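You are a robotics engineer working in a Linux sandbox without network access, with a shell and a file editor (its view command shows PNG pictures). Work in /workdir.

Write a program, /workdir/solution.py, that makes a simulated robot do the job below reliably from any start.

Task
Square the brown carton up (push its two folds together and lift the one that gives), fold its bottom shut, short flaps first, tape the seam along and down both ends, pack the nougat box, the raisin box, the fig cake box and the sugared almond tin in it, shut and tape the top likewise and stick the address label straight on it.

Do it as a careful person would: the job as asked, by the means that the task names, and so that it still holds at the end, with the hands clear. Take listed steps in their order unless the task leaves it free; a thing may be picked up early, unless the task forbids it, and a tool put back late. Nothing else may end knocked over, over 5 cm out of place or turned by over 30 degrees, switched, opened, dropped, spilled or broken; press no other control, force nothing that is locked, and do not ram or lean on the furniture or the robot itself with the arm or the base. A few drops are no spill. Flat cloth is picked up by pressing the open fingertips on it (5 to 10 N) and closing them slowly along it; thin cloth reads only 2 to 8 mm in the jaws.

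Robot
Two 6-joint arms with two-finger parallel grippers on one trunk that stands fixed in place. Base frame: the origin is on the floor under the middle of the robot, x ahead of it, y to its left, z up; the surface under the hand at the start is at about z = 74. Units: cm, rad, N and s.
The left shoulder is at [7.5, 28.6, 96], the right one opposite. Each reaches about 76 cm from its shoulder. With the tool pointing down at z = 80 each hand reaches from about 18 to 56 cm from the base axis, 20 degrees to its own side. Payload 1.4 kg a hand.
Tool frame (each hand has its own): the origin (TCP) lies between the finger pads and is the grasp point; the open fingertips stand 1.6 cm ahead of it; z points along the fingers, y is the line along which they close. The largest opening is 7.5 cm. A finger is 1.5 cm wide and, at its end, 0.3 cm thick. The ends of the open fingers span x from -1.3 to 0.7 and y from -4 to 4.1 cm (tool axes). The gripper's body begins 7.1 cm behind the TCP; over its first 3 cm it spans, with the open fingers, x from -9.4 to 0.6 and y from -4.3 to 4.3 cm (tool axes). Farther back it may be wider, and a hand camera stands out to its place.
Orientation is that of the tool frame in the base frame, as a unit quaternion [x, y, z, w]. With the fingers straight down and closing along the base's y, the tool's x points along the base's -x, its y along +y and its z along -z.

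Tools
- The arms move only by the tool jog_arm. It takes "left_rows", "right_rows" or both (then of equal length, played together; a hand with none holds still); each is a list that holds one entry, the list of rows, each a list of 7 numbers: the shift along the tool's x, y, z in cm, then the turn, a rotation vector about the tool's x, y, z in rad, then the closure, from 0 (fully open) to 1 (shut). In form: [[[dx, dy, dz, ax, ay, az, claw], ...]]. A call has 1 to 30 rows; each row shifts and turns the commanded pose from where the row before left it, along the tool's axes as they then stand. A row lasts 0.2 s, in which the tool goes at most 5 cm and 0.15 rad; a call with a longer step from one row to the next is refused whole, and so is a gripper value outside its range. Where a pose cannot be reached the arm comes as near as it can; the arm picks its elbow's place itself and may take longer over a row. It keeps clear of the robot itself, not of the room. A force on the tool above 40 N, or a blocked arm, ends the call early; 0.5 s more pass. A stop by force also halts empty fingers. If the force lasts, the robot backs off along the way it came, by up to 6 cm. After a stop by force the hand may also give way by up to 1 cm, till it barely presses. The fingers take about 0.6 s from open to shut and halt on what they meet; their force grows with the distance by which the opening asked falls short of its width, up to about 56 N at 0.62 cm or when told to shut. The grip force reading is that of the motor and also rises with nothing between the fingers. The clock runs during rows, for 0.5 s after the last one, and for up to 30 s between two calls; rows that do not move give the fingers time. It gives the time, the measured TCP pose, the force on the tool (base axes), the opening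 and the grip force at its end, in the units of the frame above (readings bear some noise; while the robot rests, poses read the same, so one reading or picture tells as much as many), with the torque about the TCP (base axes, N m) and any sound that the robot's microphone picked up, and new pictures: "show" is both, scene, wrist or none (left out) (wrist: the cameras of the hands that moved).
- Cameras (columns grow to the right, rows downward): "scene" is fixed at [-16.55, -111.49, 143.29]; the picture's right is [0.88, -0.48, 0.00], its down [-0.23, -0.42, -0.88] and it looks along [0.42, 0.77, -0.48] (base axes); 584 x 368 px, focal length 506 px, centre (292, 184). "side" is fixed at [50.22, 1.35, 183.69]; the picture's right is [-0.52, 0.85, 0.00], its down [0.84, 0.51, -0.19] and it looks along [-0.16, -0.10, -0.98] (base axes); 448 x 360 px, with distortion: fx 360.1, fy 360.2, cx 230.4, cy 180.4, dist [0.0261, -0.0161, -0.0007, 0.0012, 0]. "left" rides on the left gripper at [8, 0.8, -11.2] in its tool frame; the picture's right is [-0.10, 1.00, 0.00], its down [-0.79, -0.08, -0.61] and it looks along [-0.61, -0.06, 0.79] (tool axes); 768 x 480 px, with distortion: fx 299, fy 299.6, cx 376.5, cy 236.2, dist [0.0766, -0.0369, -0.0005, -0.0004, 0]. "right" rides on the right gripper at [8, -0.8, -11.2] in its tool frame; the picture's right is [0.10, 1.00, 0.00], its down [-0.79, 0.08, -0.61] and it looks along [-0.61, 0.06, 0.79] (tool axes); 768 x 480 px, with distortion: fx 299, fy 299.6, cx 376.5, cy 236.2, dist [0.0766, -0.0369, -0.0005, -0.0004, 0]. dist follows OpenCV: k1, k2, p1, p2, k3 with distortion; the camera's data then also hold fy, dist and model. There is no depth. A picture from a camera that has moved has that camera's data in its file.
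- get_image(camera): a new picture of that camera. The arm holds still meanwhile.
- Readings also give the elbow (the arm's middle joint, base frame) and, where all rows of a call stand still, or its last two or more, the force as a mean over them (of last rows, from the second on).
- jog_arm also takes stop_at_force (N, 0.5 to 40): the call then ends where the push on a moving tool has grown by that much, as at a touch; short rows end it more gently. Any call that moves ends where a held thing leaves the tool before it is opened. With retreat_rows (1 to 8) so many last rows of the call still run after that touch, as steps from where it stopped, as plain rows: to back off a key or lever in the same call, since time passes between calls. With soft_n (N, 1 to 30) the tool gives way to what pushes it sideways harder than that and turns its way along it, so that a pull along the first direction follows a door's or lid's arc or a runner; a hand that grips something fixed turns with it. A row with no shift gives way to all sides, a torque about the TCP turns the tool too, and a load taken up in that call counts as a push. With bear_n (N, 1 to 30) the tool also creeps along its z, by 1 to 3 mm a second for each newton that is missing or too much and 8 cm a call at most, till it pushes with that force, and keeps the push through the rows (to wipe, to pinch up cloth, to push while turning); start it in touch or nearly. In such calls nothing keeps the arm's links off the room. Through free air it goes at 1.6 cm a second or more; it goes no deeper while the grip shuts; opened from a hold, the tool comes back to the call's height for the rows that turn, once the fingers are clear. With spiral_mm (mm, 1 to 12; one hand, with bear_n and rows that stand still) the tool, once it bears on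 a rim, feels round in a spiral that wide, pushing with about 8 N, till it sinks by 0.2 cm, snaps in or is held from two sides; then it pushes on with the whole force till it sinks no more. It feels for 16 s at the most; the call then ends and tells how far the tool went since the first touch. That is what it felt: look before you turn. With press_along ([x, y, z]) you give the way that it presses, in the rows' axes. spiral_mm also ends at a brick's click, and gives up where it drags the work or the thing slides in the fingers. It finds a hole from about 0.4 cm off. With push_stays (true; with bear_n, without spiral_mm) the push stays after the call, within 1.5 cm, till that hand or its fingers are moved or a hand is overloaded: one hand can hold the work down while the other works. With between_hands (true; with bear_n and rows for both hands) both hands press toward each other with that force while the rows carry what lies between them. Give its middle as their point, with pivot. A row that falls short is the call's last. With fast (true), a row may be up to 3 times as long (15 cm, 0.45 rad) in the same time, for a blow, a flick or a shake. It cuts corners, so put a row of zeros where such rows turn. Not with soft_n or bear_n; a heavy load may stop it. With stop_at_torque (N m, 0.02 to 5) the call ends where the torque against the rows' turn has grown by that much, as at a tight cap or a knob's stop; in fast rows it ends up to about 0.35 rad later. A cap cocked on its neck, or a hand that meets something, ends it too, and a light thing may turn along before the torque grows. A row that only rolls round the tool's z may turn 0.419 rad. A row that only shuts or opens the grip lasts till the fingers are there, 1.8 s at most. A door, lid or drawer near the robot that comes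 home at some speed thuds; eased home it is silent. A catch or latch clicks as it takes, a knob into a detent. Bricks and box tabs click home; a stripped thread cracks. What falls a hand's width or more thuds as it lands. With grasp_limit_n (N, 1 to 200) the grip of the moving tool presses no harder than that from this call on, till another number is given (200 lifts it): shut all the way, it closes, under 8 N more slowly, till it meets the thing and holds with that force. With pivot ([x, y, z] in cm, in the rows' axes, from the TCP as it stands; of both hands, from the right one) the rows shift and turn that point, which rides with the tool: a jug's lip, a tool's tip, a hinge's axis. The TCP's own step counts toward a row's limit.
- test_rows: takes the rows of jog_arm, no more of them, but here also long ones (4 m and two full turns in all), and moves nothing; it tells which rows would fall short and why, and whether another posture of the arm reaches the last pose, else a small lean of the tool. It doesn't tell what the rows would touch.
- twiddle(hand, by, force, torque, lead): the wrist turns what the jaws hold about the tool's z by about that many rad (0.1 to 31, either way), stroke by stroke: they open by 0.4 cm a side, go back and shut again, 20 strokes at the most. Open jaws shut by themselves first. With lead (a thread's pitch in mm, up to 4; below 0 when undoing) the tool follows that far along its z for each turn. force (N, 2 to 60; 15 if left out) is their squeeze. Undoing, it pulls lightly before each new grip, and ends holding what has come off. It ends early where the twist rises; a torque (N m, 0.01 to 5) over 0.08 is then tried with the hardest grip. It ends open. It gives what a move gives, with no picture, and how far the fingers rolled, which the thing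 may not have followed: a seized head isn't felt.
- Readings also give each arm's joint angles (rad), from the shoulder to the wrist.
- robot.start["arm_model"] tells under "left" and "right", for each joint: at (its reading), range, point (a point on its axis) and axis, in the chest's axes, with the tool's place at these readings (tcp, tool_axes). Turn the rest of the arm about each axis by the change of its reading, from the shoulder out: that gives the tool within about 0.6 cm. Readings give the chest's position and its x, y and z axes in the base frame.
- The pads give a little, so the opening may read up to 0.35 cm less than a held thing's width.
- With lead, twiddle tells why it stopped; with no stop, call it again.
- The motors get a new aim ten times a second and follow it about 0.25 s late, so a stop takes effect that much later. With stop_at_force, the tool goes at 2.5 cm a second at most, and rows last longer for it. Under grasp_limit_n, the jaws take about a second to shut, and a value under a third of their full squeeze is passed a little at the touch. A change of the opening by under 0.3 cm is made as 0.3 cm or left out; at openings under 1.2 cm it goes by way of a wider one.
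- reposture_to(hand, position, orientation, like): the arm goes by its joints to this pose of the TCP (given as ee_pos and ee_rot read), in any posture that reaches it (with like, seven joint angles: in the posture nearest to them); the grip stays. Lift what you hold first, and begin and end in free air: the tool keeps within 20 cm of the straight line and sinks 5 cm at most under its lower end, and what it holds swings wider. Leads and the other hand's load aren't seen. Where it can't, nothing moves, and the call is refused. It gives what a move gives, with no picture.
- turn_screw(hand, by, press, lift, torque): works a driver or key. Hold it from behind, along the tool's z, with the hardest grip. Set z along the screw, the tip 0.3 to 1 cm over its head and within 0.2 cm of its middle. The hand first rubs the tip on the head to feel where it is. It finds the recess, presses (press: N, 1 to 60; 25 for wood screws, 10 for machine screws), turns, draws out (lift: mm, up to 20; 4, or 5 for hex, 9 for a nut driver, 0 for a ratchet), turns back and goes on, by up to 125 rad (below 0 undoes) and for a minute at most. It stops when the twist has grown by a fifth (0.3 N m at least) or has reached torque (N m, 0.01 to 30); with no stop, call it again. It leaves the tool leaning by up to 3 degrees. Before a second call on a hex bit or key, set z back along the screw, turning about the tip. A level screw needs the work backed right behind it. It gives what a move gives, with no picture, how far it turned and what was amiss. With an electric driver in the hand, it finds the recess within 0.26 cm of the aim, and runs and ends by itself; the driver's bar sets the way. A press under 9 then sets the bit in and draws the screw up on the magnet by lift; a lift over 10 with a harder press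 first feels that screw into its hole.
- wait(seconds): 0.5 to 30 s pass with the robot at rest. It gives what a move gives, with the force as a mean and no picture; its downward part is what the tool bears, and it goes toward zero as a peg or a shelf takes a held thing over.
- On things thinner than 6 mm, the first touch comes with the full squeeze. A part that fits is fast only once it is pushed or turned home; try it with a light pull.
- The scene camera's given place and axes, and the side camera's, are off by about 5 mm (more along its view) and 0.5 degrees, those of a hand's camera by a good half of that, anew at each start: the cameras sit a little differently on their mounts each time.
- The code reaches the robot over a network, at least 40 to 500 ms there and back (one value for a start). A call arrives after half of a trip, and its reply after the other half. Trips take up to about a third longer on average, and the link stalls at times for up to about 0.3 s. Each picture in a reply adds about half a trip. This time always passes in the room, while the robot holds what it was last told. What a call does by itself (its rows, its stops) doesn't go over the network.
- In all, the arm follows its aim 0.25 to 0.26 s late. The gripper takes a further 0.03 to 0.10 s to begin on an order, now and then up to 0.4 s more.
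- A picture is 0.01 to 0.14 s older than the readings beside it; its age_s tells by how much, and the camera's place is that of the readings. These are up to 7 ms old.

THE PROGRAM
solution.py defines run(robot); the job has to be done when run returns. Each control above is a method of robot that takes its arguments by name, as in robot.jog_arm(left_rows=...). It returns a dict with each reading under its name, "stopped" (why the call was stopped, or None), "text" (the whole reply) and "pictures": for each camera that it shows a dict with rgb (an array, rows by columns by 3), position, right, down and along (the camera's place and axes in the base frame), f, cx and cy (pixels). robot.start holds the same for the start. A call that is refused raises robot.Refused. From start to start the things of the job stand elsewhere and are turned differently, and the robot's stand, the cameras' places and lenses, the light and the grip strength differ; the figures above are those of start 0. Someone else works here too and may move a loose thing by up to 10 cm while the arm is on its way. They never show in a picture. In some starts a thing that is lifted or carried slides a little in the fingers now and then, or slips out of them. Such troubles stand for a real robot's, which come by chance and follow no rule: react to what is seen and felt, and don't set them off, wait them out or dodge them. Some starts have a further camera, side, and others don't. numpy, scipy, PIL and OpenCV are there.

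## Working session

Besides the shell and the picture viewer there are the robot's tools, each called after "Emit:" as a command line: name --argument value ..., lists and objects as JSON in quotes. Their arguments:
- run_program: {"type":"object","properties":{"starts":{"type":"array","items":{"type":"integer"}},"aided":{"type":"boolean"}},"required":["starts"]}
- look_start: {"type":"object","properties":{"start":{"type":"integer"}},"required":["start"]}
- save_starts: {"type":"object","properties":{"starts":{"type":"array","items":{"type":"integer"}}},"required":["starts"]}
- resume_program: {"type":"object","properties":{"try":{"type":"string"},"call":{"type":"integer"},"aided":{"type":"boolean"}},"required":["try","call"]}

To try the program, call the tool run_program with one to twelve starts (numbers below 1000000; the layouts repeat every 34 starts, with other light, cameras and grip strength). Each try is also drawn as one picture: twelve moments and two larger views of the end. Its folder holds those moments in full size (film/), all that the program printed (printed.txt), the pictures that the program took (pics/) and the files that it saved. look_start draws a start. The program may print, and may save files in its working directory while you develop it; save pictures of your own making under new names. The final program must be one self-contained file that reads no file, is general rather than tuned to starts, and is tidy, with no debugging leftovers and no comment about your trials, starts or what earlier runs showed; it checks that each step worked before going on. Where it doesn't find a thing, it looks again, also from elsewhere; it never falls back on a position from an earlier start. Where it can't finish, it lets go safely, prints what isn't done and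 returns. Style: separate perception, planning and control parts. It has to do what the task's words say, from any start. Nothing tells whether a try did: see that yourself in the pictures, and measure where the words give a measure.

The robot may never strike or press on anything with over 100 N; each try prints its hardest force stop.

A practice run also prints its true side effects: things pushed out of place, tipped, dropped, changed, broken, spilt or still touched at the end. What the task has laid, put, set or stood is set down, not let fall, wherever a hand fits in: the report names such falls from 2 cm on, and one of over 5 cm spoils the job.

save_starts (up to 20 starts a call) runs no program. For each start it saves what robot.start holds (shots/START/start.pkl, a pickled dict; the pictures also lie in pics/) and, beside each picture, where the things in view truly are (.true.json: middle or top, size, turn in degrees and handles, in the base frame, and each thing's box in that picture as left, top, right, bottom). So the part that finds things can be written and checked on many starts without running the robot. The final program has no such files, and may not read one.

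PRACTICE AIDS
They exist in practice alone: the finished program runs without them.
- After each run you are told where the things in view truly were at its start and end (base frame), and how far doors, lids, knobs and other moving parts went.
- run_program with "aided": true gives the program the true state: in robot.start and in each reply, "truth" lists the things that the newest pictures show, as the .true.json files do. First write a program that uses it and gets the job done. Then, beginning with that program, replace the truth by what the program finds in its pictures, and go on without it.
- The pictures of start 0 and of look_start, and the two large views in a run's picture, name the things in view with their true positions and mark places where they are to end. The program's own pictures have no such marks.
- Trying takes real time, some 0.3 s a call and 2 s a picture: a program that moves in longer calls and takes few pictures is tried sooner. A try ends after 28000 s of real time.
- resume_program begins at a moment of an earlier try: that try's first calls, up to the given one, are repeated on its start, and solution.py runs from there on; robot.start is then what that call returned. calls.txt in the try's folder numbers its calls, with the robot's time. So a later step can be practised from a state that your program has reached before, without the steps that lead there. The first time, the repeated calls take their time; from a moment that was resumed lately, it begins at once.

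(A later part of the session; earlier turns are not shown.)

```bash
cd /workdir && sed -n 283,362p src/j_skills.py
```

```text
    def restore(self, hinge, *stations):
        """After trouble, draws the carton back to the station that it is turned most like, while a flap stands up to draw it by."""
        if self.attempt and min(self.flaps) < 30:
            self.bring(min((plans[hinge] for plans in stations), key=lambda plan: plan.place.gap(self.world.place('carton'))[1]), hinge)

    def fold_shorts(self, hinge):
        self.restore(hinge, self.schedule.tuck)
        plan = self.fitted(self.schedule.tuck[hinge])
        self.fold(plan, plan.shorts, 3.4, (38, 55, 75, 98, 122 if hinge == BOTTOM_UP else 110), {0: 70, 2: 70}, plan.place)

    def take_long(self, plan, flap, place):
        """Pinches a long flap's end, and by it carries the carton to the place."""
        rig = self.rig
        taking = lambda up=0.0: plan.long_pinch(flap, max(self.flaps[flap] - 3, 0), 6 * (flap == 3), up)
        self.approach(plan, lambda: dict(right=taking(4.5).ahead(-3.6) if abs(plan.place.yaw) < 35 else taking().ahead(-6.5)), 0.45)
        rig.reach(right=taking(), speed=8)
        rig.move(right=(plan.long_pinch(flap, 3, 2), 1), rest=5, grasp_limit_n=45)
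        check(0.1 < rig.gap('right') < 1.0, 'a long flap is not between the fingers')
        self.foresee(flaps={flap: 3})
        self.carry(Bringing(place, start=plan.place, hand='right', grip=plan.place.inv() @ plan.long_pinch(flap, 3)))
        plan.follow(self.world)

    def carry(self, course):
        """Draws the carton along in legs; after each, the hand leads by as much as the carton is seen to lag."""
        rig, world, grip = self.rig, self.world, course.grip
        if (course.start.gap(course.place) < vec(0.7, 0.025)).all():
            return
        tune(world, [course])
        far = (course.start.gap(course.place) > vec(6, 0.3)).any()
        for shares in [np.linspace(0, 0.6, 5), (0.75, 0.9, 1), (1,), (1,)] if far else [(0, 0.5, 1), (1,)]:
            self.foresee(course.pose(shares[-1]), 1.2)
            rig.reach(right=[course.pose(share).shifted(Z * 0.35) @ grip for share in shares], speed=8)
            check(norm(rig.arms['right'].force) < 18, 'something holds the carton back')
            if self.eyes.see('carton', 'right'):
                grip = world.place('carton').inv() @ rig.goal('right').shifted(Z * -0.35)
            check((grip.gap(course.grip) < vec(3.5, 0.2)).all(), 'the carton does not follow the hand')
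            if (world.place('carton').gap(course.place) < vec(0.7, 0.025)).all():
                break

    def bend_long(self, plan, flap, *angles):
        self.foresee(flaps={flap: 37, 0: 86, 2: 86})
        for angle in angles:
            self.rig.track(right=Push(plan.long_pinch(flap, angle, 2), -Z), tries=1)
            check(norm(self.rig.arms['right'].force) < 20, 'a long flap does not give')

    def leave_long(self, plan, flap):
        rig = self.rig
        rig.wait(3)
        rig.move(right=plan.long_pinch(flap, 42), speed=6)
        rig.move(right=0.65, rest=2)
        rig.move(right=plan.leaving(flap))
        check(self.eyes.see('carton', 'right') and self.flaps[flap] > plan.BENT, 'a long flap has not stayed in')

    def tuck(self, hinge):
        """Bends the near long flap in while the left fingers hold both short flaps down."""
        rig, plan = self.rig, copy.copy(self.schedule.tuck[hinge])
        if self.flaps[1] > plan.BENT:
            return
        self.restore(hinge, self.schedule.tuck)
        plan.follow(self.world)
        self.take_long(plan, 1, self.schedule.tuck[hinge].place)
        rig.travel('left', plan.hold(2.5, 14, 5, 15), 1)
        if self.eyes.see('carton', *HANDS):
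            plan.follow(self.world)
        rig.reach(left=[plan.hold(2.5, 5, 5, 8), plan.hold(3, -6, 4.5)], speed=8)
        rig.move(left=Push(plan.hold(3.2, -6, -1.2), Z * -2.5), speed=5)
        check(norm(rig.arms['left'].error) < 2.2, 'the short flaps do not go down')
        self.bend_long(plan, 1, 20, 38)
        rig.move(left=[plan.hold(3.2, -6, 2), plan.hold(3, 5, 3, 8), plan.hold(3, 16, 4, 15)])
        self.bend_long(plan, 1, 54, 70)
        self.leave_long(plan, 1)

    def turn_and_bend(self, hinge):
        """Swings the carton lengthwise to its place by its far long flap, and bends that in."""
        plan = copy.copy(self.schedule.seal[hinge])
        near = (self.world.place('carton').gap(plan.place) < vec(2.6, 0.2)).all()
        if self.flaps[3] > plan.BENT and near and (self.attempt != 1 or suits(self.world, plan)):
            return
        self.restore(hinge, self.schedule.tuck, self.schedule.seal)
```

```bash
cd /workdir && cat src/h_rig.py src/i_eyes.py
```

```text
# ======================================================================================================================
# Control: the arms and the cameras
# ======================================================================================================================
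class Trouble(Exception):
    """A step has not gone as it should."""


def check(condition, trouble):
    if not condition:
        raise Trouble(trouble)


class Aim:
    """What an arm is asked for in one row: a reading, the joints' lead for its push, and the closure."""

    def __init__(self, pose, lead, claw):
        self.pose, self.lead, self.claw = pose, lead, claw
        self.command, self.drift, self.trim = pose, np.zeros(6), np.zeros(3)


class Arm:
    """One arm's readings, and the commands that bring its soft, rubbing joints where they are wanted."""
    unsure = False

    def __init__(self, hand):
        self.hand, self.aim, self.point = hand, None, TIP
        self.weight, self.weight_at, self.load = 0.0, TIP, np.zeros((0, 4))

    def read(self, reply):
        self.at = Pose(reply[self.hand + '_ee_pos'], Rotation.from_quat(reply[self.hand + '_ee_rot']).as_matrix())
        self.force, self.gap = np.array(reply[self.hand + '_contact_force'], float), reply[self.hand + '_finger_gap']
        if self.aim is None:
            self.aim = Aim(self.at, np.zeros(6), float(np.clip(1 - self.gap / FULL_GAP, 0, 1)))

    def carry(self, weight=0.0, at=TIP, balls=np.zeros((0, 4))):
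        self.weight, self.weight_at, self.load = weight, at, balls

    def forget(self):
        """The robot has set its command to about where the tool is."""
        self.aim, self.unsure = Aim(self.at, np.zeros(6), self.aim.claw), True

    def rebase(self):
        """In free air: takes the robot's command to be the one that holds the tool where it is."""
        lead = self.aim.command.shifted(-self.aim.trim) @ self.aim.pose.inv()
        self.aim.pose, self.aim.command, self.aim.trim = self.at, lead @ self.at, np.zeros(3)

    @property
    def error(self):
        """From the fingertips, or the point that works, to where it should be."""
        return self.aim.pose @ self.point - self.at @ self.point

    def command(self, aims):
        """Works out each aim's command, which leads the joints by their friction, the load and the push."""
        last, q_last = self.aim, solve_arm(self.hand, self.aim.pose)[0]
        for aim_ in aims:
            q = solve_arm(self.hand, aim_.pose)[0]
            aim_.drift = np.clip(last.drift + (q - q_last) / 0.004, -1, 1)
            aim_.trim = last.trim * math.exp(-norm(aim_.pose.p - last.pose.p) / 15)
            friction = vec(0.004, 0.006 + 0.0002 * norm((aim_.pose.p - ARM_BASE[self.hand])[:2]), 0.009, 0.007, 0.008, 0.006)
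            lead = friction * aim_.drift + aim_.lead + strain(self.hand, Push(aim_.pose, Z * self.weight, self.weight_at))
            led = tool_pose(self.hand, q + lead) @ tool_pose(self.hand, q).inv() @ aim_.pose
            aim_.command = within_reach(self.hand, led.shifted(aim_.trim))
            last, q_last = aim_, q
        return aims


class Rig:
    """Both arms and the cameras. Poses are the true ones; the world knows how they read."""

    def __init__(self, robot, world):
        self.robot, self.world, self.heard = robot, world, ''
        self.arms = {hand: Arm(hand) for hand in HANDS}
        self.take(robot.start)
        pictures = robot.start['pictures']
        self.fixed_cameras = [name for name in pictures if name not in HANDS]
        self.mounts = {hand: View(hand, pictures[hand]).pose.inv() @ self.arms[hand].at for hand in HANDS}

    def take(self, reply):
        if 'left_ee_pos' in reply:
            for arm in self.arms.values():
                arm.read(reply)
        self.heard += str(reply.get('heard') or '')
        return reply

    def call(self, name, **arguments):
        try:
            return self.take(getattr(self.robot, name)(**arguments))
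        except self.robot.Refused as refusal:
            raise Trouble(f'the robot refused a call ({refusal})') from None

    def wait(self, seconds):
        self.call('wait', seconds=seconds)

    def view(self, name, picture=None):
        """A new picture of that camera, or a given one, made ready for fitting."""
        view = View(name, picture or self.call('get_image', camera=name)['pictures'][name])
        view.arms = [block for hand in HANDS for block in arm_blocks(hand, self.at(hand), self.arms[hand].gap)]
        if name in HANDS:
            view.tool = view.pose @ self.mounts[name]
            seen_from = view.tool @ self.at(name).inv()
            view.arms = [block.moved(seen_from) for block in view.arms]
        self.world.balance(view)
        return view

    def at(self, hand):
        return self.world.tool(hand, self.arms[hand].at)

    def goal(self, hand):
        return self.world.tool(hand, self.arms[hand].aim.pose)

    def gap(self, hand):
        return self.arms[hand].gap

    def move(self, left=None, right=None, speed=8.0, rest=1, **options):
        """Follows waypoints: each a pose or push, a closure, or a pair of both. Then rests for some rows."""
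        ways = {hand: way if isinstance(way, list) else [way] for hand, way in zip(HANDS, (left, right)) if way is not None}
        tracks = {hand: [self.arms[hand].aim] for hand in ways}
        for i in range(max(map(len, ways.values()))):
            ends = {hand: self.next_aim(hand, tracks[hand][-1], way[i] if i < len(way) else ()) for hand, way in ways.items()}
            count = math.ceil(max(self.rows_between(hand, tracks[hand][-1], end, speed) for hand, end in ends.items()))
            for hand, end in ends.items():
                start = tracks[hand][-1]
                tracks[hand] += [Aim(start.pose.toward(end.pose, t), start.lead + (end.lead - start.lead) * t, end.claw)
                                 for t in np.linspace(0, 1, count + 1)[1:]]
        self.play({hand: track[1:] for hand, track in tracks.items()}, rest, options)

    def both(self, stances, **how):
        self.move([stance['left'] for stance in stances], [stance['right'] for stance in stances], **how)

    def next_aim(self, hand, last, waypoint):
        pose, lead, claw = last.pose, last.lead, last.claw
        for part in waypoint if isinstance(waypoint, tuple) else (waypoint,):
            if isinstance(part, Pose):
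                pose, lead = self.world.reading(hand, part), strain(hand, part)
            else:
                claw = float(part)
        return Aim(pose, lead, claw)

    @staticmethod
    def rows_between(hand, start, end, speed):
        distance, angle = start.pose.gap(end.pose)
        swing = abs(solve_arm(hand, end.pose)[0] - solve_arm(hand, start.pose)[0])[:3].max()
        return max(1, 5 * distance / speed - 1e-6, 80 * swing / speed, angle / 0.1, abs(end.lead - start.lead).max() / 0.02)

    def play(self, tracks, rest, options):
        """Sends the aims as rows, both hands' together, in calls of 30 at most."""
        tracks = {hand: self.arms[hand].command(track + [copy.copy(track[-1]) for _ in range(rest)]) for hand, track in tracks.items()}
        steps, last = [], {hand: self.arms[hand].aim for hand in tracks}
        for aims in (dict(zip(tracks, row)) for row in zip(*tracks.values())):
            count = math.ceil(max(1, *(np.max(last[hand].command.gap(aims[hand].command) / vec(4.9, 0.148)) for hand in aims)))
            for t in np.linspace(0, 1, count + 1)[1:]:
                steps.append({hand: copy.copy(aims[hand]) for hand in aims})
                for hand in aims:
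                    steps[-1][hand].command = last[hand].command.toward(aims[hand].command, t)
            last = aims
        for part in np.array_split(steps, math.ceil(len(steps) / 30)):
            self.jog(part, options)

    def jog(self, steps, options):
        rows = {}
        for hand in steps[0]:
            aims = [self.arms[hand].aim] + [step[hand] for step in steps]
            changes = [(a.command.inv() @ b.command, b.claw) for a, b in zip(aims, aims[1:])]
            rows[hand + '_rows'] = [[[*map(float, d.p), *map(float, rotvec(d.R)), claw] for d, claw in changes]]
        reply = self.call('jog_arm', **rows, **options)
        for hand, aim_ in steps[-1].items():
            self.arms[hand].aim = aim_
        short = {hand: norm(self.arms[hand].error) for hand in steps[0] if hand + ' hand out of reach' in reply['text']}
        for hand in HANDS if reply['stopped'] else short:
            self.arms[hand].forget()
        check(not reply['stopped'], reply['stopped'])
        check(max(short.values(), default=0) < 2.5, 'a hand fell short of its goal')

    def grip(self, force, *hands):
        """Shuts the jaws."""
        self.move(**dict.fromkeys(hands, 1), rest=6, grasp_limit_n=force)

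    def settle(self, *hands, within=0.15, tries=2):
        """In free air: trims the commands till the tools stand at their goals; after overshooting, by less."""
        before = dict.fromkeys(hands, np.zeros(3))
        for _ in range(tries):
            errors = {hand: arm.error for hand, arm in self.arms.items()
                      if hand in hands and within < norm(arm.error) < 2.2 and arm.force @ unit(arm.error) > -10}
            for hand, error in errors.items():
                gain = 1 if before[hand] @ error >= 0 else norm(before[hand]) / (norm(before[hand]) + norm(error))
                self.arms[hand].aim.trim = self.arms[hand].aim.trim + gain * error
            before.update(errors)
            if errors:
                self.move(**dict.fromkeys(errors, ()))

    def reach(self, speed=6.0, **ways):
        """Moves through free air and settles."""
        self.move(**ways, speed=speed)
        self.settle(*ways)

    def track(self, tries=3, within=0.5, speed=6.0, **goals):
        """In touch: goes to the goals and leans the commands on till the tools are there; gives the error left."""
        for _ in range(tries):
            self.move(**goals, speed=speed)
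            error = max(norm(self.arms[hand].error) for hand in goals)
            for hand in goals:
                self.arms[hand].aim.trim = self.arms[hand].aim.trim + 0.8 * self.arms[hand].error
            if error < within:
                break
        return error

    def relax(self, *hands):
        """Takes back what tracking has added to the commands."""
        for hand in hands:
            self.arms[hand].aim.trim = np.zeros(3)

    def lift(self, height, *hands):
        """Stops pushing, where the tools have got to, and raises them."""
        self.relax(*hands)
        self.move(**{hand: [self.at(hand).shifted(Z * z) for z in (0.4, height)] for hand in hands})

    def room(self, hand, gap=None, save=()):
        """The arm's room, with its jaws that far open, among the things, save the named ones, and beside the other arm."""
        balls = lambda arm, opening=None: np.r_[hand_balls(arm.gap if opening is None or arm.weight else opening), arm.load]
        idle = Room(self.world, other(hand), balls(self.arms[other(hand)]))
        centres, radii = idle.balls(solve_arm(other(hand), self.arms[other(hand)].at)[0])
        return Room(self.world, hand, balls(self.arms[hand], gap), self.world.blocks(*save), (centres[0], radii))

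    def apart(self, hand, goal):
        """The room between the arms if this one went to the goal."""
        reads = {side: self.world.reading(hand, goal) if side == hand else self.arms[side].at for side in HANDS}
        return arms_apart(*(solve_arm(side, read)[0] for side, read in reads.items()))[0]

    def travel(self, hand, goal, claw=None, save=()):
        """Goes to the goal by a way that keeps clear of everything."""
        arm = self.arms[hand]
        if arm.unsure:
            arm.rebase()
        claw = arm.aim.claw if claw is None else claw
        room = self.room(hand, FULL_GAP * (1 - claw), save)
        read = self.world.reading(hand, goal)
        start, (end, stretch) = solve_arm(hand, arm.aim.pose)[0], solve_arm(hand, read)
        check(min(stretch, *(end - JOINT_LOW), *(JOINT_HIGH - end)) > 0, f'the {hand} hand cannot reach its place')
        path = next(filter(None, (room.route(start, end, spare) for spare in (5, 3, 1.5, 0.6))), None)
        check(path, f'there is no way for the {hand} hand')
        self.play({hand: [Aim(pose, np.zeros(6), claw) for pose in room.paced(path)]}, 1, {})
        if arm.unsure or 2 < norm(arm.error) < 5:
            arm.rebase()
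            arm.unsure = False
            self.move(**{hand: goal})

    def feel(self, hand, way, reach):
        """Creeps along a line till something holds the tool back, and gives the pose on the line at which it does."""
        arm, start, idle = self.arms[hand], self.goal(hand), self.arms[hand].force
        for gone in np.arange(0.25, reach, 0.25):
            if arm.error @ way < 0.36:
                arm.aim.trim = arm.aim.trim + 0.7 * (arm.error - way * (arm.error @ way))
            self.move(**{hand: start.shifted(way * gone)}, speed=2.5)
            if arm.error @ way > 0.6 or (idle - arm.force) @ way > 3.5:
                return self.goal(hand).shifted(-way * (arm.error @ way))
        raise Trouble(f'the {hand} hand felt nothing')

    def skim(self, hand, way, reach, hover):
        """Touches the table, then creeps along just over it; gives the pose at which an edge stops it, or None."""
        arm = self.arms[hand]
        self.settle(hand)
        idle, gone = arm.force, 0.0
        start = self.feel(hand, -Z, 3.0).shifted(Z * hover)
        for _ in range(3):
            self.move(**{hand: [start.shifted(Z * 0.8), start.shifted(Z * 0.15)]}, speed=4)
            if arm.error[2] < 0.25:
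                break
            arm.aim.trim = arm.aim.trim + Z * arm.error[2]
        for _ in range(math.ceil(reach / 0.3) + 9):
            load, error = arm.force - idle, start.shifted(way * gone) @ TIP - self.at(hand) @ TIP
            if load[2] > 4 and error[2] > 0.12:
                arm.aim.trim = arm.aim.trim + Z * 0.3
            elif gone > 0.5 and (error @ way > 0.7 or -load @ way > 3.5):
                return start.shifted(way * (gone - error @ way))
            else:
                arm.aim.trim = arm.aim.trim + Z * 0.7 * (error[2] if gone else error[2] + 0.1)
                gone += 0.3 * (gone < 1 or error[2] > -0.2)
            if gone > reach:
                break
            self.move(**{hand: start.shifted(way * gone)}, speed=2.5)
        return None


def look_pose(hand, x, y, z, yaw, tilt, roll):
    """A pose of the left hand from which it looks over the table, or the like one of the right hand."""
    side = 1 if hand == 'left' else -1
    return tip_at((x, side * (y + 4) - 4, z), down(side * yaw, tilt) @ rot(Z, side * roll))


class Eyes:
    """Takes pictures, from the places that it takes, and brings the world up to date with them."""
    REST = (28, 30, 101, -15, 18, 0)
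    ROUNDS = ([(36, 28, 97, 0, 8, 0), (38, 24, 95, -20, 20, 70), (47, 14, 95, -22, 42, 0), (40, 18, 96, -10, 15, -70), REST],
              [(46, 36, 99, 5, 30, 0), (44, 8, 99, -25, 25, -40), (32, 14, 97, -20, 2, 30), REST])

    def __init__(self, rig, world):
        self.rig, self.world = rig, world

    def rest(self, *hands):
        for hand in hands:
            if not self.resting(hand):
                self.rig.travel(hand, look_pose(hand, *self.REST))

    def resting(self, hand):
        return norm(self.rig.goal(hand).p - look_pose(hand, *self.REST).p) < 2

    def views(self, *hands):
        return [self.rig.view(name) for name in (*hands, *self.rig.fixed_cameras)]

    def see(self, name, *hands, guesses=()):
        """Looks at a thing with these hands' cameras and the fixed ones; gives the views, or None if it does not show."""
        views = self.views(*hands)
        return views if self.world.update(views, name, guesses) else None

    def seek(self, name, guesses=()):
        """Looks for a thing from one place after another, with the hands that are empty."""
        hands = [hand for hand in HANDS if not self.rig.arms[hand].weight]
        for look in (self.REST, *self.ROUNDS[0][:-1], *self.ROUNDS[1][:-1]):
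            for hand in hands:
                with contextlib.suppress(Trouble):
                    self.rig.travel(hand, look_pose(hand, *look[:2], max(look[2], 101), *look[3:]), 0)
            if self.see(name, *hands, guesses=guesses or self.world.tumbled(name)):
                return
        raise Trouble(f'the {name} is not to be seen')

    def survey(self):
        """Finds all the things, and on the way learns how far the hands are from their readings."""
        rig, world = self.rig, self.world
        first = [rig.view(name, picture) for name, picture in rig.robot.start['pictures'].items()]
        for name in ('carton', 'table', 'poster'):
            world.find(first, name)
        for looks in self.ROUNDS:
            views = {hand: [] for hand in HANDS}
            for look in looks:
                for hand in HANDS[::-1]:
                    rig.travel(hand, look_pose(hand, *look), 0)
                    views[hand].append(rig.view(hand))
                if world.shapes:
                    world.learn(world.fit([views[hand][-1] for hand in HANDS], list(world.shapes)))
            fixed = self.views()
            for name in (name for name in LOOKS if name not in world.shapes):
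                world.find(views['left' if name in ('table', 'feeder', *GOODS) else 'right'] + fixed, name)
            if len(world.shapes) == len(LOOKS):
                world.floor = TABLE
                return
        raise Trouble('not found: ' + ', '.join(name for name in LOOKS if name not in world.shapes))
```

```bash
cd /workdir && cat src/e_world.py src/c_shapes.py
```

```text
# ======================================================================================================================
# Perception: where the things are, and how far the hands and cameras are from their readings
# ======================================================================================================================
class Belief:
    """Named groups of numbers with their means and their joint covariance."""

    def __init__(self):
        self.mean, self.cov, self.slots = np.zeros(0), np.zeros((0, 0)), {}

    def __getitem__(self, name):
        return self.mean[self.slots[name]]

    def set(self, name, mean, spread):
        """Forgets what was known of the group and begins anew."""
        if name not in self.slots or len(self.slots[name]) != len(mean):
            self.slots[name] = np.arange(len(mean)) + len(self.mean)
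            self.mean, self.cov = np.pad(self.mean, (0, len(mean))), np.pad(self.cov, (0, len(mean)))
        at = self.slots[name]
        self.mean[at], self.cov[at], self.cov[:, at] = mean, 0, 0
        self.loosen(name, spread)

    def loosen(self, name, spread):
        self.cov[self.slots[name], self.slots[name]] += np.square(spread)

    def spread(self, name):
        return np.sqrt(np.diag(self.cov)[self.slots[name]])

    def rows(self, name, slope=None):
        """The rows that give the group, or a linear function of it, from all the numbers."""
        rows = np.eye(len(self.mean))[self.slots[name]]
        return rows if slope is None else slope @ rows

    def revise(self, rows, before, change, after):
        """A function of the numbers (plus noise) had the covariance before; it has now shifted and has that after."""
        gain = np.linalg.solve(before, rows @ self.cov).T
        self.mean, self.cov = self.mean + gain @ change, self.cov + gain @ (after - before) @ gain.T


def hand_slope(hand, read):
    """Shift and turn of the tool for a unit of each flaw: six joints' zeros, the arm's foot shifted and tilted."""
    axes, origins, _ = joint_axes(hand, solve_arm(hand, read)[0])
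    axes, origins = np.r_[axes, [X, Y]], np.r_[origins, origins[:1], origins[:1]]
    return np.r_[np.c_[np.cross(axes, read.p - origins).T, np.eye(3)], np.c_[axes.T, np.zeros((3, 3))]]


class World:
    """The things on the table, each a shape with some unknown numbers (x, y and yaw first), and the robot's flaws."""
    WOBBLE = vec(0.2, 0.2, 0.2, 0.007, 0.007, 0.007)
    SLIDE = vec(0.5, 0.08, 0.5, 0.012, 0.06, 0.012)

    def __init__(self):
        self.belief, self.shapes, self.held, self.casts = Belief(), {}, {}, {}
        self.floor = TABLE + FEEDER_HEIGHT + 1
        for name in ('scene', 'side'):
            self.belief.set(name, np.zeros(6), [0.6] * 3 + [0.009] * 3)
        for hand, side in zip(HANDS, (1, -1)):
            self.belief.set(hand + ' camera', np.zeros(6), [0.25] * 3 + [0.005] * 3)
            self.belief.set(hand, np.zeros(11), (0.015, 0.015, 0.015, 0.05, 0.04, 0.05, 0.012, 0.012, 1.3, 1.3, 1.3))
            for x, y, tilt in ((35, 25, 0), (45, 0, 30)):
                rows = self.belief.rows(hand, hand_slope(hand, Pose((x, y * side, 85), down(-20 * side, tilt)))[:3])
                before, noise = rows @ self.belief.cov @ rows.T, 0.7 ** 2 * np.eye(3)
                self.belief.revise(rows, before, np.zeros(3), before @ np.linalg.solve(before + noise, noise))

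    def tool(self, hand, read):
        """Where the tool is when it reads so."""
        return read.nudged(hand_slope(hand, read) @ self.belief[hand])

    def reading(self, hand, pose):
        """What the tool reads when it is there."""
        read = pose
        for _ in range(2):
            read = pose.nudged(-hand_slope(hand, read) @ self.belief[hand])
        return read

    def camera(self, view):
        """The camera's pose, the rows that give its shift and turn from the flaws, and its spread beyond that."""
        if view.name not in HANDS:
            return view.pose.nudged(self.belief[view.name]), self.belief.rows(view.name), self.WOBBLE / 8
        hand, tool = view.name, self.tool(view.name, view.tool)
        pose = tool @ (view.tool.inv() @ view.pose).nudged(self.belief[hand + ' camera'])
        carry = np.eye(6)
        carry[:3, 3:] = np.cross(np.eye(3), pose.p - tool.p).T
        rows = self.belief.rows(hand, carry @ hand_slope(hand, view.tool))
        return pose, rows + self.belief.rows(hand + ' camera', np.kron(np.eye(2), tool.R)), self.WOBBLE

    def put(self, name, shape, numbers, spread):
        self.shapes[name] = shape
        self.held.pop(name, None)
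        self.belief.set(name, numbers, spread)

    def expect(self, name, place=None, spread=0.6, shape=None, rest=None):
        """The thing has come to about that place, or may have shifted; it may have another shape and further numbers."""
        place = place or self.place(name)
        shape, rest = shape or self.shapes[name], self.rest(name) if rest is None else rest
        turn = 1.0 if name in GOODS and shape.round else 3 * spread
        self.put(name, shape, (*place.p[:2], place.yaw, *rest), (spread, spread, turn, *np.full(len(rest), 3.0)))

    def bent(self, flaps, spread=10.0):
        """The standing carton's flaps (number: angle) have been bent."""
        for flap, angle in flaps.items():
            at = self.belief.slots['carton'][4 + flap]
            self.belief.mean[at], self.belief.cov[at, at] = angle, self.belief.cov[at, at] + spread ** 2

    def guess(self, name):
        """The arguments of expect that bring the thing back, loosely, to what is now believed of it."""
        return self.place(name), 1.5, self.shapes[name], self.rest(name).copy()

    def tumbled(self, name):
        """Guesses for a thing that may have fallen over."""
        place, spread, shape, rest = self.guess(name)
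        return [(place, spread, lying, rest) for lying in ((shape, shape.tipped()) if name in GOODS else (shape,))]

    def take(self, name, hand, grip):
        """The thing rides on a tool, whose pose from it is the grip; its numbers are now how it has slid, in tool axes."""
        self.held[name] = hand, grip
        self.belief.set(name, np.zeros(6), self.SLIDE / 2)

    def remove(self, name):
        self.shapes.pop(name, None)
        self.held.pop(name, None)

    def place(self, name, numbers=None):
        """The thing's pose on the table or, if it is held, from the tool."""
        numbers = self.belief[name] if numbers is None else numbers
        return Pose().nudged(numbers) @ self.held[name][1].inv() if name in self.held else on_table(*numbers[:3])

    def swing(self, name):
        """How far a thing has turned in the jaws, if it is held."""
        return math.degrees(norm(self.belief[name][3:])) if name in self.held else 0.0

    def rest(self, name, numbers=None):
        """The thing's numbers beyond its place: for the carton its shear and, if it stands, its flaps' angles."""
        return (self.belief[name] if numbers is None else numbers)[6 if name in self.held else 3:]

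    def blocks_of(self, name, numbers=None):
        return self.shapes[name](self.place(name, numbers), *self.rest(name, numbers))

    def blocks(self, *save):
        """The blocks of all that stands on the table, save the named things."""
        return [block for name in self.shapes if name not in (*save, *self.held, 'table') for block in self.blocks_of(name)]

    def balance(self, view):
        """Takes the camera's colour cast from what the view shows of the table."""
        cast = self.casts.get(view.name, np.zeros(3))
        points = np.stack(np.meshgrid(np.arange(30, 70, 1.5), np.arange(-60, 42, 1.5), TABLE), -1).reshape(-1, 3)
        uv = view.project(points, self.camera(view)[0])
        tints = pick(view.tint, uv[view.inside(uv) & ~view.hidden(uv, 999)]) - TABLE_TINT
        for width in (0.2, 0.08):
            bare = (abs((tints - cast)[:, :2].sum(1)) < width) & (tints[:, 2] > -0.5)
            if bare.sum() > 150:
                cast = np.median(tints[bare], 0)
        view.cast = self.casts[view.name] = cast

    def fit(self, views, names):
        """Fits the named things and the cameras to the views; gives the fit, which learn() takes over."""
        poses, camera_rows, wobbles = zip(*map(self.camera, views))
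        cuts = np.cumsum([len(self.belief[name]) for name in names] + [6] * len(views))
        rows = np.vstack([self.belief.rows(name) for name in names] + list(camera_rows))
        mean = np.concatenate([self.belief[name] for name in names] + [np.zeros(6 * len(views))])
        cov = rows @ self.belief.cov @ rows.T + np.diag(np.concatenate([np.full(cuts[len(names) - 1], 0.002), *wobbles]) ** 2)
        rest = [Block(b.pose, 2 * b.half, None, b.form) for b in self.blocks(*names)]
        mounts = {v.name: (i, poses[i].inv() @ self.tool(v.name, v.tool)) for i, v in enumerate(views) if v.name in HANDS}
        built = {}

        def scene(numbers):
            groups = np.split(numbers, cuts[:-1])
            cameras, blocks = [p.nudged(v) for p, v in zip(poses, groups[len(names):])], []
            for name, group in zip(names, groups):
                key = (name, *group)
                if key not in built:
                    built[key] = self.blocks_of(name, group)
                if name in self.held:
                    i, mount = mounts[self.held[name][0]]
                    blocks += [block.moved(cameras[i] @ mount) for block in built[key]]
                else:
                    blocks += built[key]
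            return blocks + rest, cameras

        fit = Fit(views, scene, mean, cov)
        fit.owners = np.array([name for name in names for _ in self.blocks_of(name)])
        fit.numbers = dict(zip(names, np.split(fit.mean, cuts)))
        fit.revision = rows, cov, fit.mean - mean, fit.cov
        return fit

    def learn(self, fit):
        self.belief.revise(*fit.revision)

    def spare(self, points):
        """How far the points lie within the table's near and left edges."""
        return ((self.place('table').inv() @ points)[..., :2] * (1, -1)).min(-1)

    def places(self, name):
        """The places, a centimetre apart, where the thing may be."""
        grid = np.stack(np.meshgrid(np.arange(14.0, 92), np.arange(-85.0, 70), TABLE + 1), -1).reshape(-1, 3)
        if name == 'table':
            return grid[(grid[:, 0] < 45) & (grid[:, 1] > 20), :2]
        if 'table' in self.shapes:
            grid = grid[self.spare(grid) > 0]
        for block in self.blocks(name):
            grid = grid[block.distance(grid) > 1]
        return grid[:, :2]

    def search(self, views, name, likeness, yaws):
        """The places (x, y, yaw) all over the table at which the colours best suit the likeness."""
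        return search(views, [self.camera(view)[0] for view in views], likeness(on_table(0, 0)), self.places(name), yaws)

    def elsewhere(self, views, name, guesses):
        """Rounds of guesses that differ from these in their place: the same, wherever the colours suit, and all round."""
        shifted = lambda shift: [(place.shifted(shift), 2.0, shape, rest) for place, _, shape, rest in guesses]
        yield shifted(0)
        found = []
        for place, _, shape, rest in {guess[2]: guess for guess in guesses if name in LOOKS}.values():
            sought = ((partial(hull, shape, rest), place.yaw + np.arange(-60, 61, 10)) if name == 'carton' else
                      (shape.likeness, shape.yaws) if name in GOODS else LOOKS[name][1:3])
            found += [(on_table(*numbers), 2.0, shape, rest) for numbers in self.search(views, name, *sought)]
        yield found
        for reach, count in ((4.5, 5), (9, 9)):
            yield from (shifted(reach * vec(*cos_sin(way), 0)) for way in np.arange(count) * 360 / count)

    def update(self, views, name, guesses=()):
        """Fits a thing as expected, or as in one of the guesses (arguments of expect), and elsewhere if it does not
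        show well so; what the hands that look hold is fitted with it. Gives the fit if the thing shows."""
        held = [thing for thing, (hand, _) in self.held.items() if hand in [view.name for view in views]]
        for thing in held:
            self.belief.loosen(thing, self.SLIDE)
        before, tries = (self.belief, self.shapes[name]), []
        rounds = itertools.chain([guesses or [None]], self.elsewhere(views, name, guesses or [self.guess(name)]))
        for later, batch in enumerate(rounds):
            for guess in batch:
                self.belief, self.shapes[name] = copy.deepcopy(before[0]), before[1]
                if guess:
                    self.expect(name, *guess)
                if later:
                    self.belief.loosen(name, np.r_[0, 0, 0, np.full(len(self.rest(name)), 6)])
                fit = self.fit(views, [name, *held])
                amount, share = fit.support(name)
                tries.append((amount * share * (1 if later else 1.15), share, fit, self.belief, self.shapes[name]))
            _, share, fit, self.belief, self.shapes[name] = max(tries, key=lambda tried: tried[0])
            if share > (0.6 if later < 2 else 0.5):
                break
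        if not fit.shows(name):
            self.belief, self.shapes[name] = before
            return None
        self.learn(fit)
        for thing in held:
            if not fit.shows(thing):
                self.refit_held(views, thing, fit.support(thing)[0])
        return fit

    def refit_held(self, views, name, amount):
        """Tries whether more of a held thing shows if it has swung far round in the jaws."""
        before, tries = self.belief, []
        for swing in (-0.9, -0.6, -0.3, 0.3, 0.6, 0.9):
            self.belief = copy.deepcopy(before)
            self.belief.set(name, np.r_[Z * 0.5, Y * swing], 1.5 * self.SLIDE)
            tries.append((self.fit(views, [name]), self.belief))
        fit, self.belief = max(tries, key=lambda tried: np.prod(tried[0].support(name)))
        if fit.shows(name) and fit.support(name)[0] > 1.3 * amount:
            self.learn(fit)
        else:
            self.belief = before

    def colour(self, views, paint, points):
        """The share of the points, over the views that show them, that have the colour; None if too few show."""
        shares = []
        for view in views:
            pose = self.camera(view)[0]
            uv = view.project(points, pose)
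            distance = norm(points - pose.p)
            clear = np.min([block.entry(pose.p, points) for block in self.blocks()], 0) > 1 - 0.6 / distance
            shares += list(pick(view.paint(paint), uv)[view.inside(uv) & ~view.hidden(uv, distance) & clear])
        return float(np.mean(shares)) if len(shares) > len(points) / 5 else None

    def find(self, views, name):
        """Looks for a thing all over the table; True if it is there."""
        shape, likeness, yaws, twins = LOOKS[name]
        spread = (1.5, 1.5, 1.0 if len(yaws) == 1 else 6.0)
        tries = []
        for numbers in self.search(views, name, likeness, yaws):
            for twin in twins:
                self.put(name, shape, numbers + (0, 0, twin), spread)
                tries.append((self.fit(views, [name]), numbers + (0, 0, twin)))
        tries = [(fit, numbers) for fit, numbers in tries if fit.shows(name)]
        self.shapes.pop(name, None)
        if tries:
            fit, numbers = max(tries, key=lambda tried: tried[0].score * tried[0].support(name)[1])
            self.put(name, shape, numbers, spread)
            self.learn(fit)
        return bool(tries)


def hull(shape, rest, foot):
    """The box round the carton in one of its shapes."""
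    points = rim(shape(Pose(), *rest))
    return [Block(foot @ Pose((points.min(0) + points.max(0)) / 2), np.ptp(points, axis=0), 'brown')]


# For each thing: its shape, the likeness that is searched for, the yaws to try, and turns that leave the likeness alike.
LOOKS = {
    'carton': (lying_carton, partial(hull, lying_carton, ()), range(-90, 90, 6), (0, 180)),
    'table': (table_blocks, table_blocks, [0], [0]),
    'gun': (gun_blocks, gun_blocks, range(-180, 180, 10), [0]),
    'poster': (poster_blocks, poster_blocks, range(-24, 25, 6), [0]),
    'feeder': (feeder_blocks, feeder_blocks, range(-60, 61, 12), [0]),
    **{name: (ware, ware.likeness, ware.yaws, [0]) for name, ware in GOODS.items()},
}


# ======================================================================================================================
# The things' shapes
# ======================================================================================================================
LENGTH, WIDTH, HEIGHT, FLAP, BOARD = 22.0, 15.0, 9.6, 7.5, 0.35
HINGE_DROP = 0.4
LABEL, FEEDER_HEIGHT = (11.4, 7.6), 7.5
BOTTOM_UP, TOP_UP = 17.15, 9.95
LONG_WALL, SHORT_WALL = (WIDTH + BOARD) / 2, (LENGTH + BOARD) / 2
GUN_ROLLER, HANDLE_Y, HANDLE_WIDTH = Pose((10.1, -5.7, 2.9)), 3.05, 2.2


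def rim(blocks):
    """Points along the blocks' edges."""
    t = np.linspace(0, 1, 6)[:, None, None]
    return np.vstack([b.pose @ ((b.form[2][:, 0] * t + b.form[2][:, 1] * (1 - t)) * b.half).reshape(-1, 3) for b in blocks])


def carton_blocks(middle, shear=0.0, upper=(0, 0, 0, 0), lower=(0, 0, 0, 0)):
    """Walls and flaps about the carton's middle (x along it); flaps at +x, +y, -x and -y, their angles inward."""
    c, s = cos_sin(shear)
    blocks = []
    for i in range(4):
        long = i % 2
        spine = Pose(vec(-s, c, 0) * WIDTH / 2, rot(Z, 90)) if long else Pose(X * LENGTH / 2, rot(Z, shear))
        wall = middle.spun(180 * (i // 2)) @ spine @ Pose(X * BOARD / 2)
        span, height = (LENGTH, HEIGHT) if long else (WIDTH, HEIGHT - 2 * HINGE_DROP)
        blocks.append(Block(wall, (BOARD, span, height), 'brown'))
        for side, angles in ((1, upper), (-1, lower)):
            hinge = wall @ Pose(Z * side * height / 2, rot(Y, -side * angles[i]))
            blocks.append(Block(hinge @ Pose(Z * side * FLAP / 2), (BOARD, span - (0 if long else 1.0), FLAP), 'brown'))
    return blocks


def lying_carton(place, shear=88.0):
    """The carton on a long wall, x along its folds; the place is the middle of the flat one."""
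    c, s = cos_sin(shear)
    return carton_blocks(place @ Pose((0, (WIDTH - WIDTH * s) / 2, BOARD + WIDTH * c / 2), np.array([Z, X, Y])), shear)


def standing_carton(hinge, place, shear, *flaps):
    """The carton with its upper flaps' hinges at that height: on its open top flaps, or on its shut bottom."""
    return carton_blocks(place @ Pose(Z * (hinge - HEIGHT / 2)), shear, flaps, [90 * (hinge == TOP_UP)] * 4)


def toppled_carton(place):
    """The carton on a short wall, with its shut bottom toward +x."""
    return carton_blocks(place @ Pose(Z * (SHORT_WALL + BOARD / 2), rot(Y, -90)), lower=[90] * 4)


class Ware:
    """The shape of one of the goods as it lies: its size along x, across and upward."""

    def __init__(self, paint, *size):
        self.paint, self.size = paint, size
        self.round = paint == 'tin' and size[0] == size[1]
        self.rolls = paint == 'tin' and not self.round
        self.yaws = [0] if self.round else list(range(-90, 90, 12))

    def __call__(self, foot):
        middle = foot @ Pose(Z * self.size[2] / 2, rot(Y, 90 * self.rolls))
        return [Block(middle, self.size[::-1 if self.rolls else 1], self.paint, DRUM if self.paint == 'tin' else BOX)]

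    def likeness(self, foot):
        """What shows of it from above."""
        return [Block(foot @ Pose(Z * self.size[2] / 2), self.size, *(('gold', DRUM) if self.round else (self.paint, BOX)))]

    def tipped(self):
        length, width, height = self.size
        return Ware(self.paint, *((height, width, length) if self.paint == 'tin' else (length, height, width)))


TIN = 'sugared almond tin'
GOODS = {'nougat box': Ware('red', 13.0, 5.2, 2.4), 'fig cake box': Ware('green', 8.0, 5.0, 3.0),
         'raisin box': Ware('purple', 8.5, 5.0, 3.6), TIN: Ware('tin', 5.2, 5.2, 5.8)}


def label_blocks(height, foot):
    return [Block(foot @ Pose(Z * height), (*LABEL, 0.02), 'white')]


def feeder_blocks(foot):
    """The feeder with its label, from the table under the label's middle; the label comes out along -x."""
    return [*label_blocks(FEEDER_HEIGHT, foot), Block(foot @ Pose((2.95, 0, 3.8)), (10.9, 11.7, 7.1), 'dark')]


def gun_blocks(foot):
    """The tape gun, from the table under its reel: x from the handle to the roller, y to the blade's side."""
    reel, roller = foot @ Pose(Z * GUN_ROLLER.p[2]), foot @ GUN_ROLLER
    return [Block(reel, (10.4, 10.4, 4.8), 'reel', DRUM), Block(reel @ Pose(Z * 2.5), (7.15, 7.15, 0.3), 'red', DRUM),
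            Block(roller @ Pose((-22.4, HANDLE_Y, 0)), (12.8, 1.95, 2.75), 'red'), Block(roller @ Pose((-0.6, 0.8, 0)), (3.6, 4.2, 5.4))]


def table_blocks(corner):
    """The table's top from its near left corner on, with covers on its far and right sides, which are not looked for."""
    return [Block(corner @ Pose((22, -52, -0.2)), (44, 104, 0.4), 'wood'),
            Block(corner @ Pose((44, -52, -0.2)), (2, 106, 0.9)), Block(corner @ Pose((22, -104, -0.2)), (46, 2, 0.9))]


def poster_blocks(foot):
    """The instruction board, from the middle of its lower edge."""
    return [Block(foot @ Pose(R=rot(Y, -60.8)) @ Pose((15.1, 0, -0.1)), (30.2, 42.3, 0.3), 'paper')]
```

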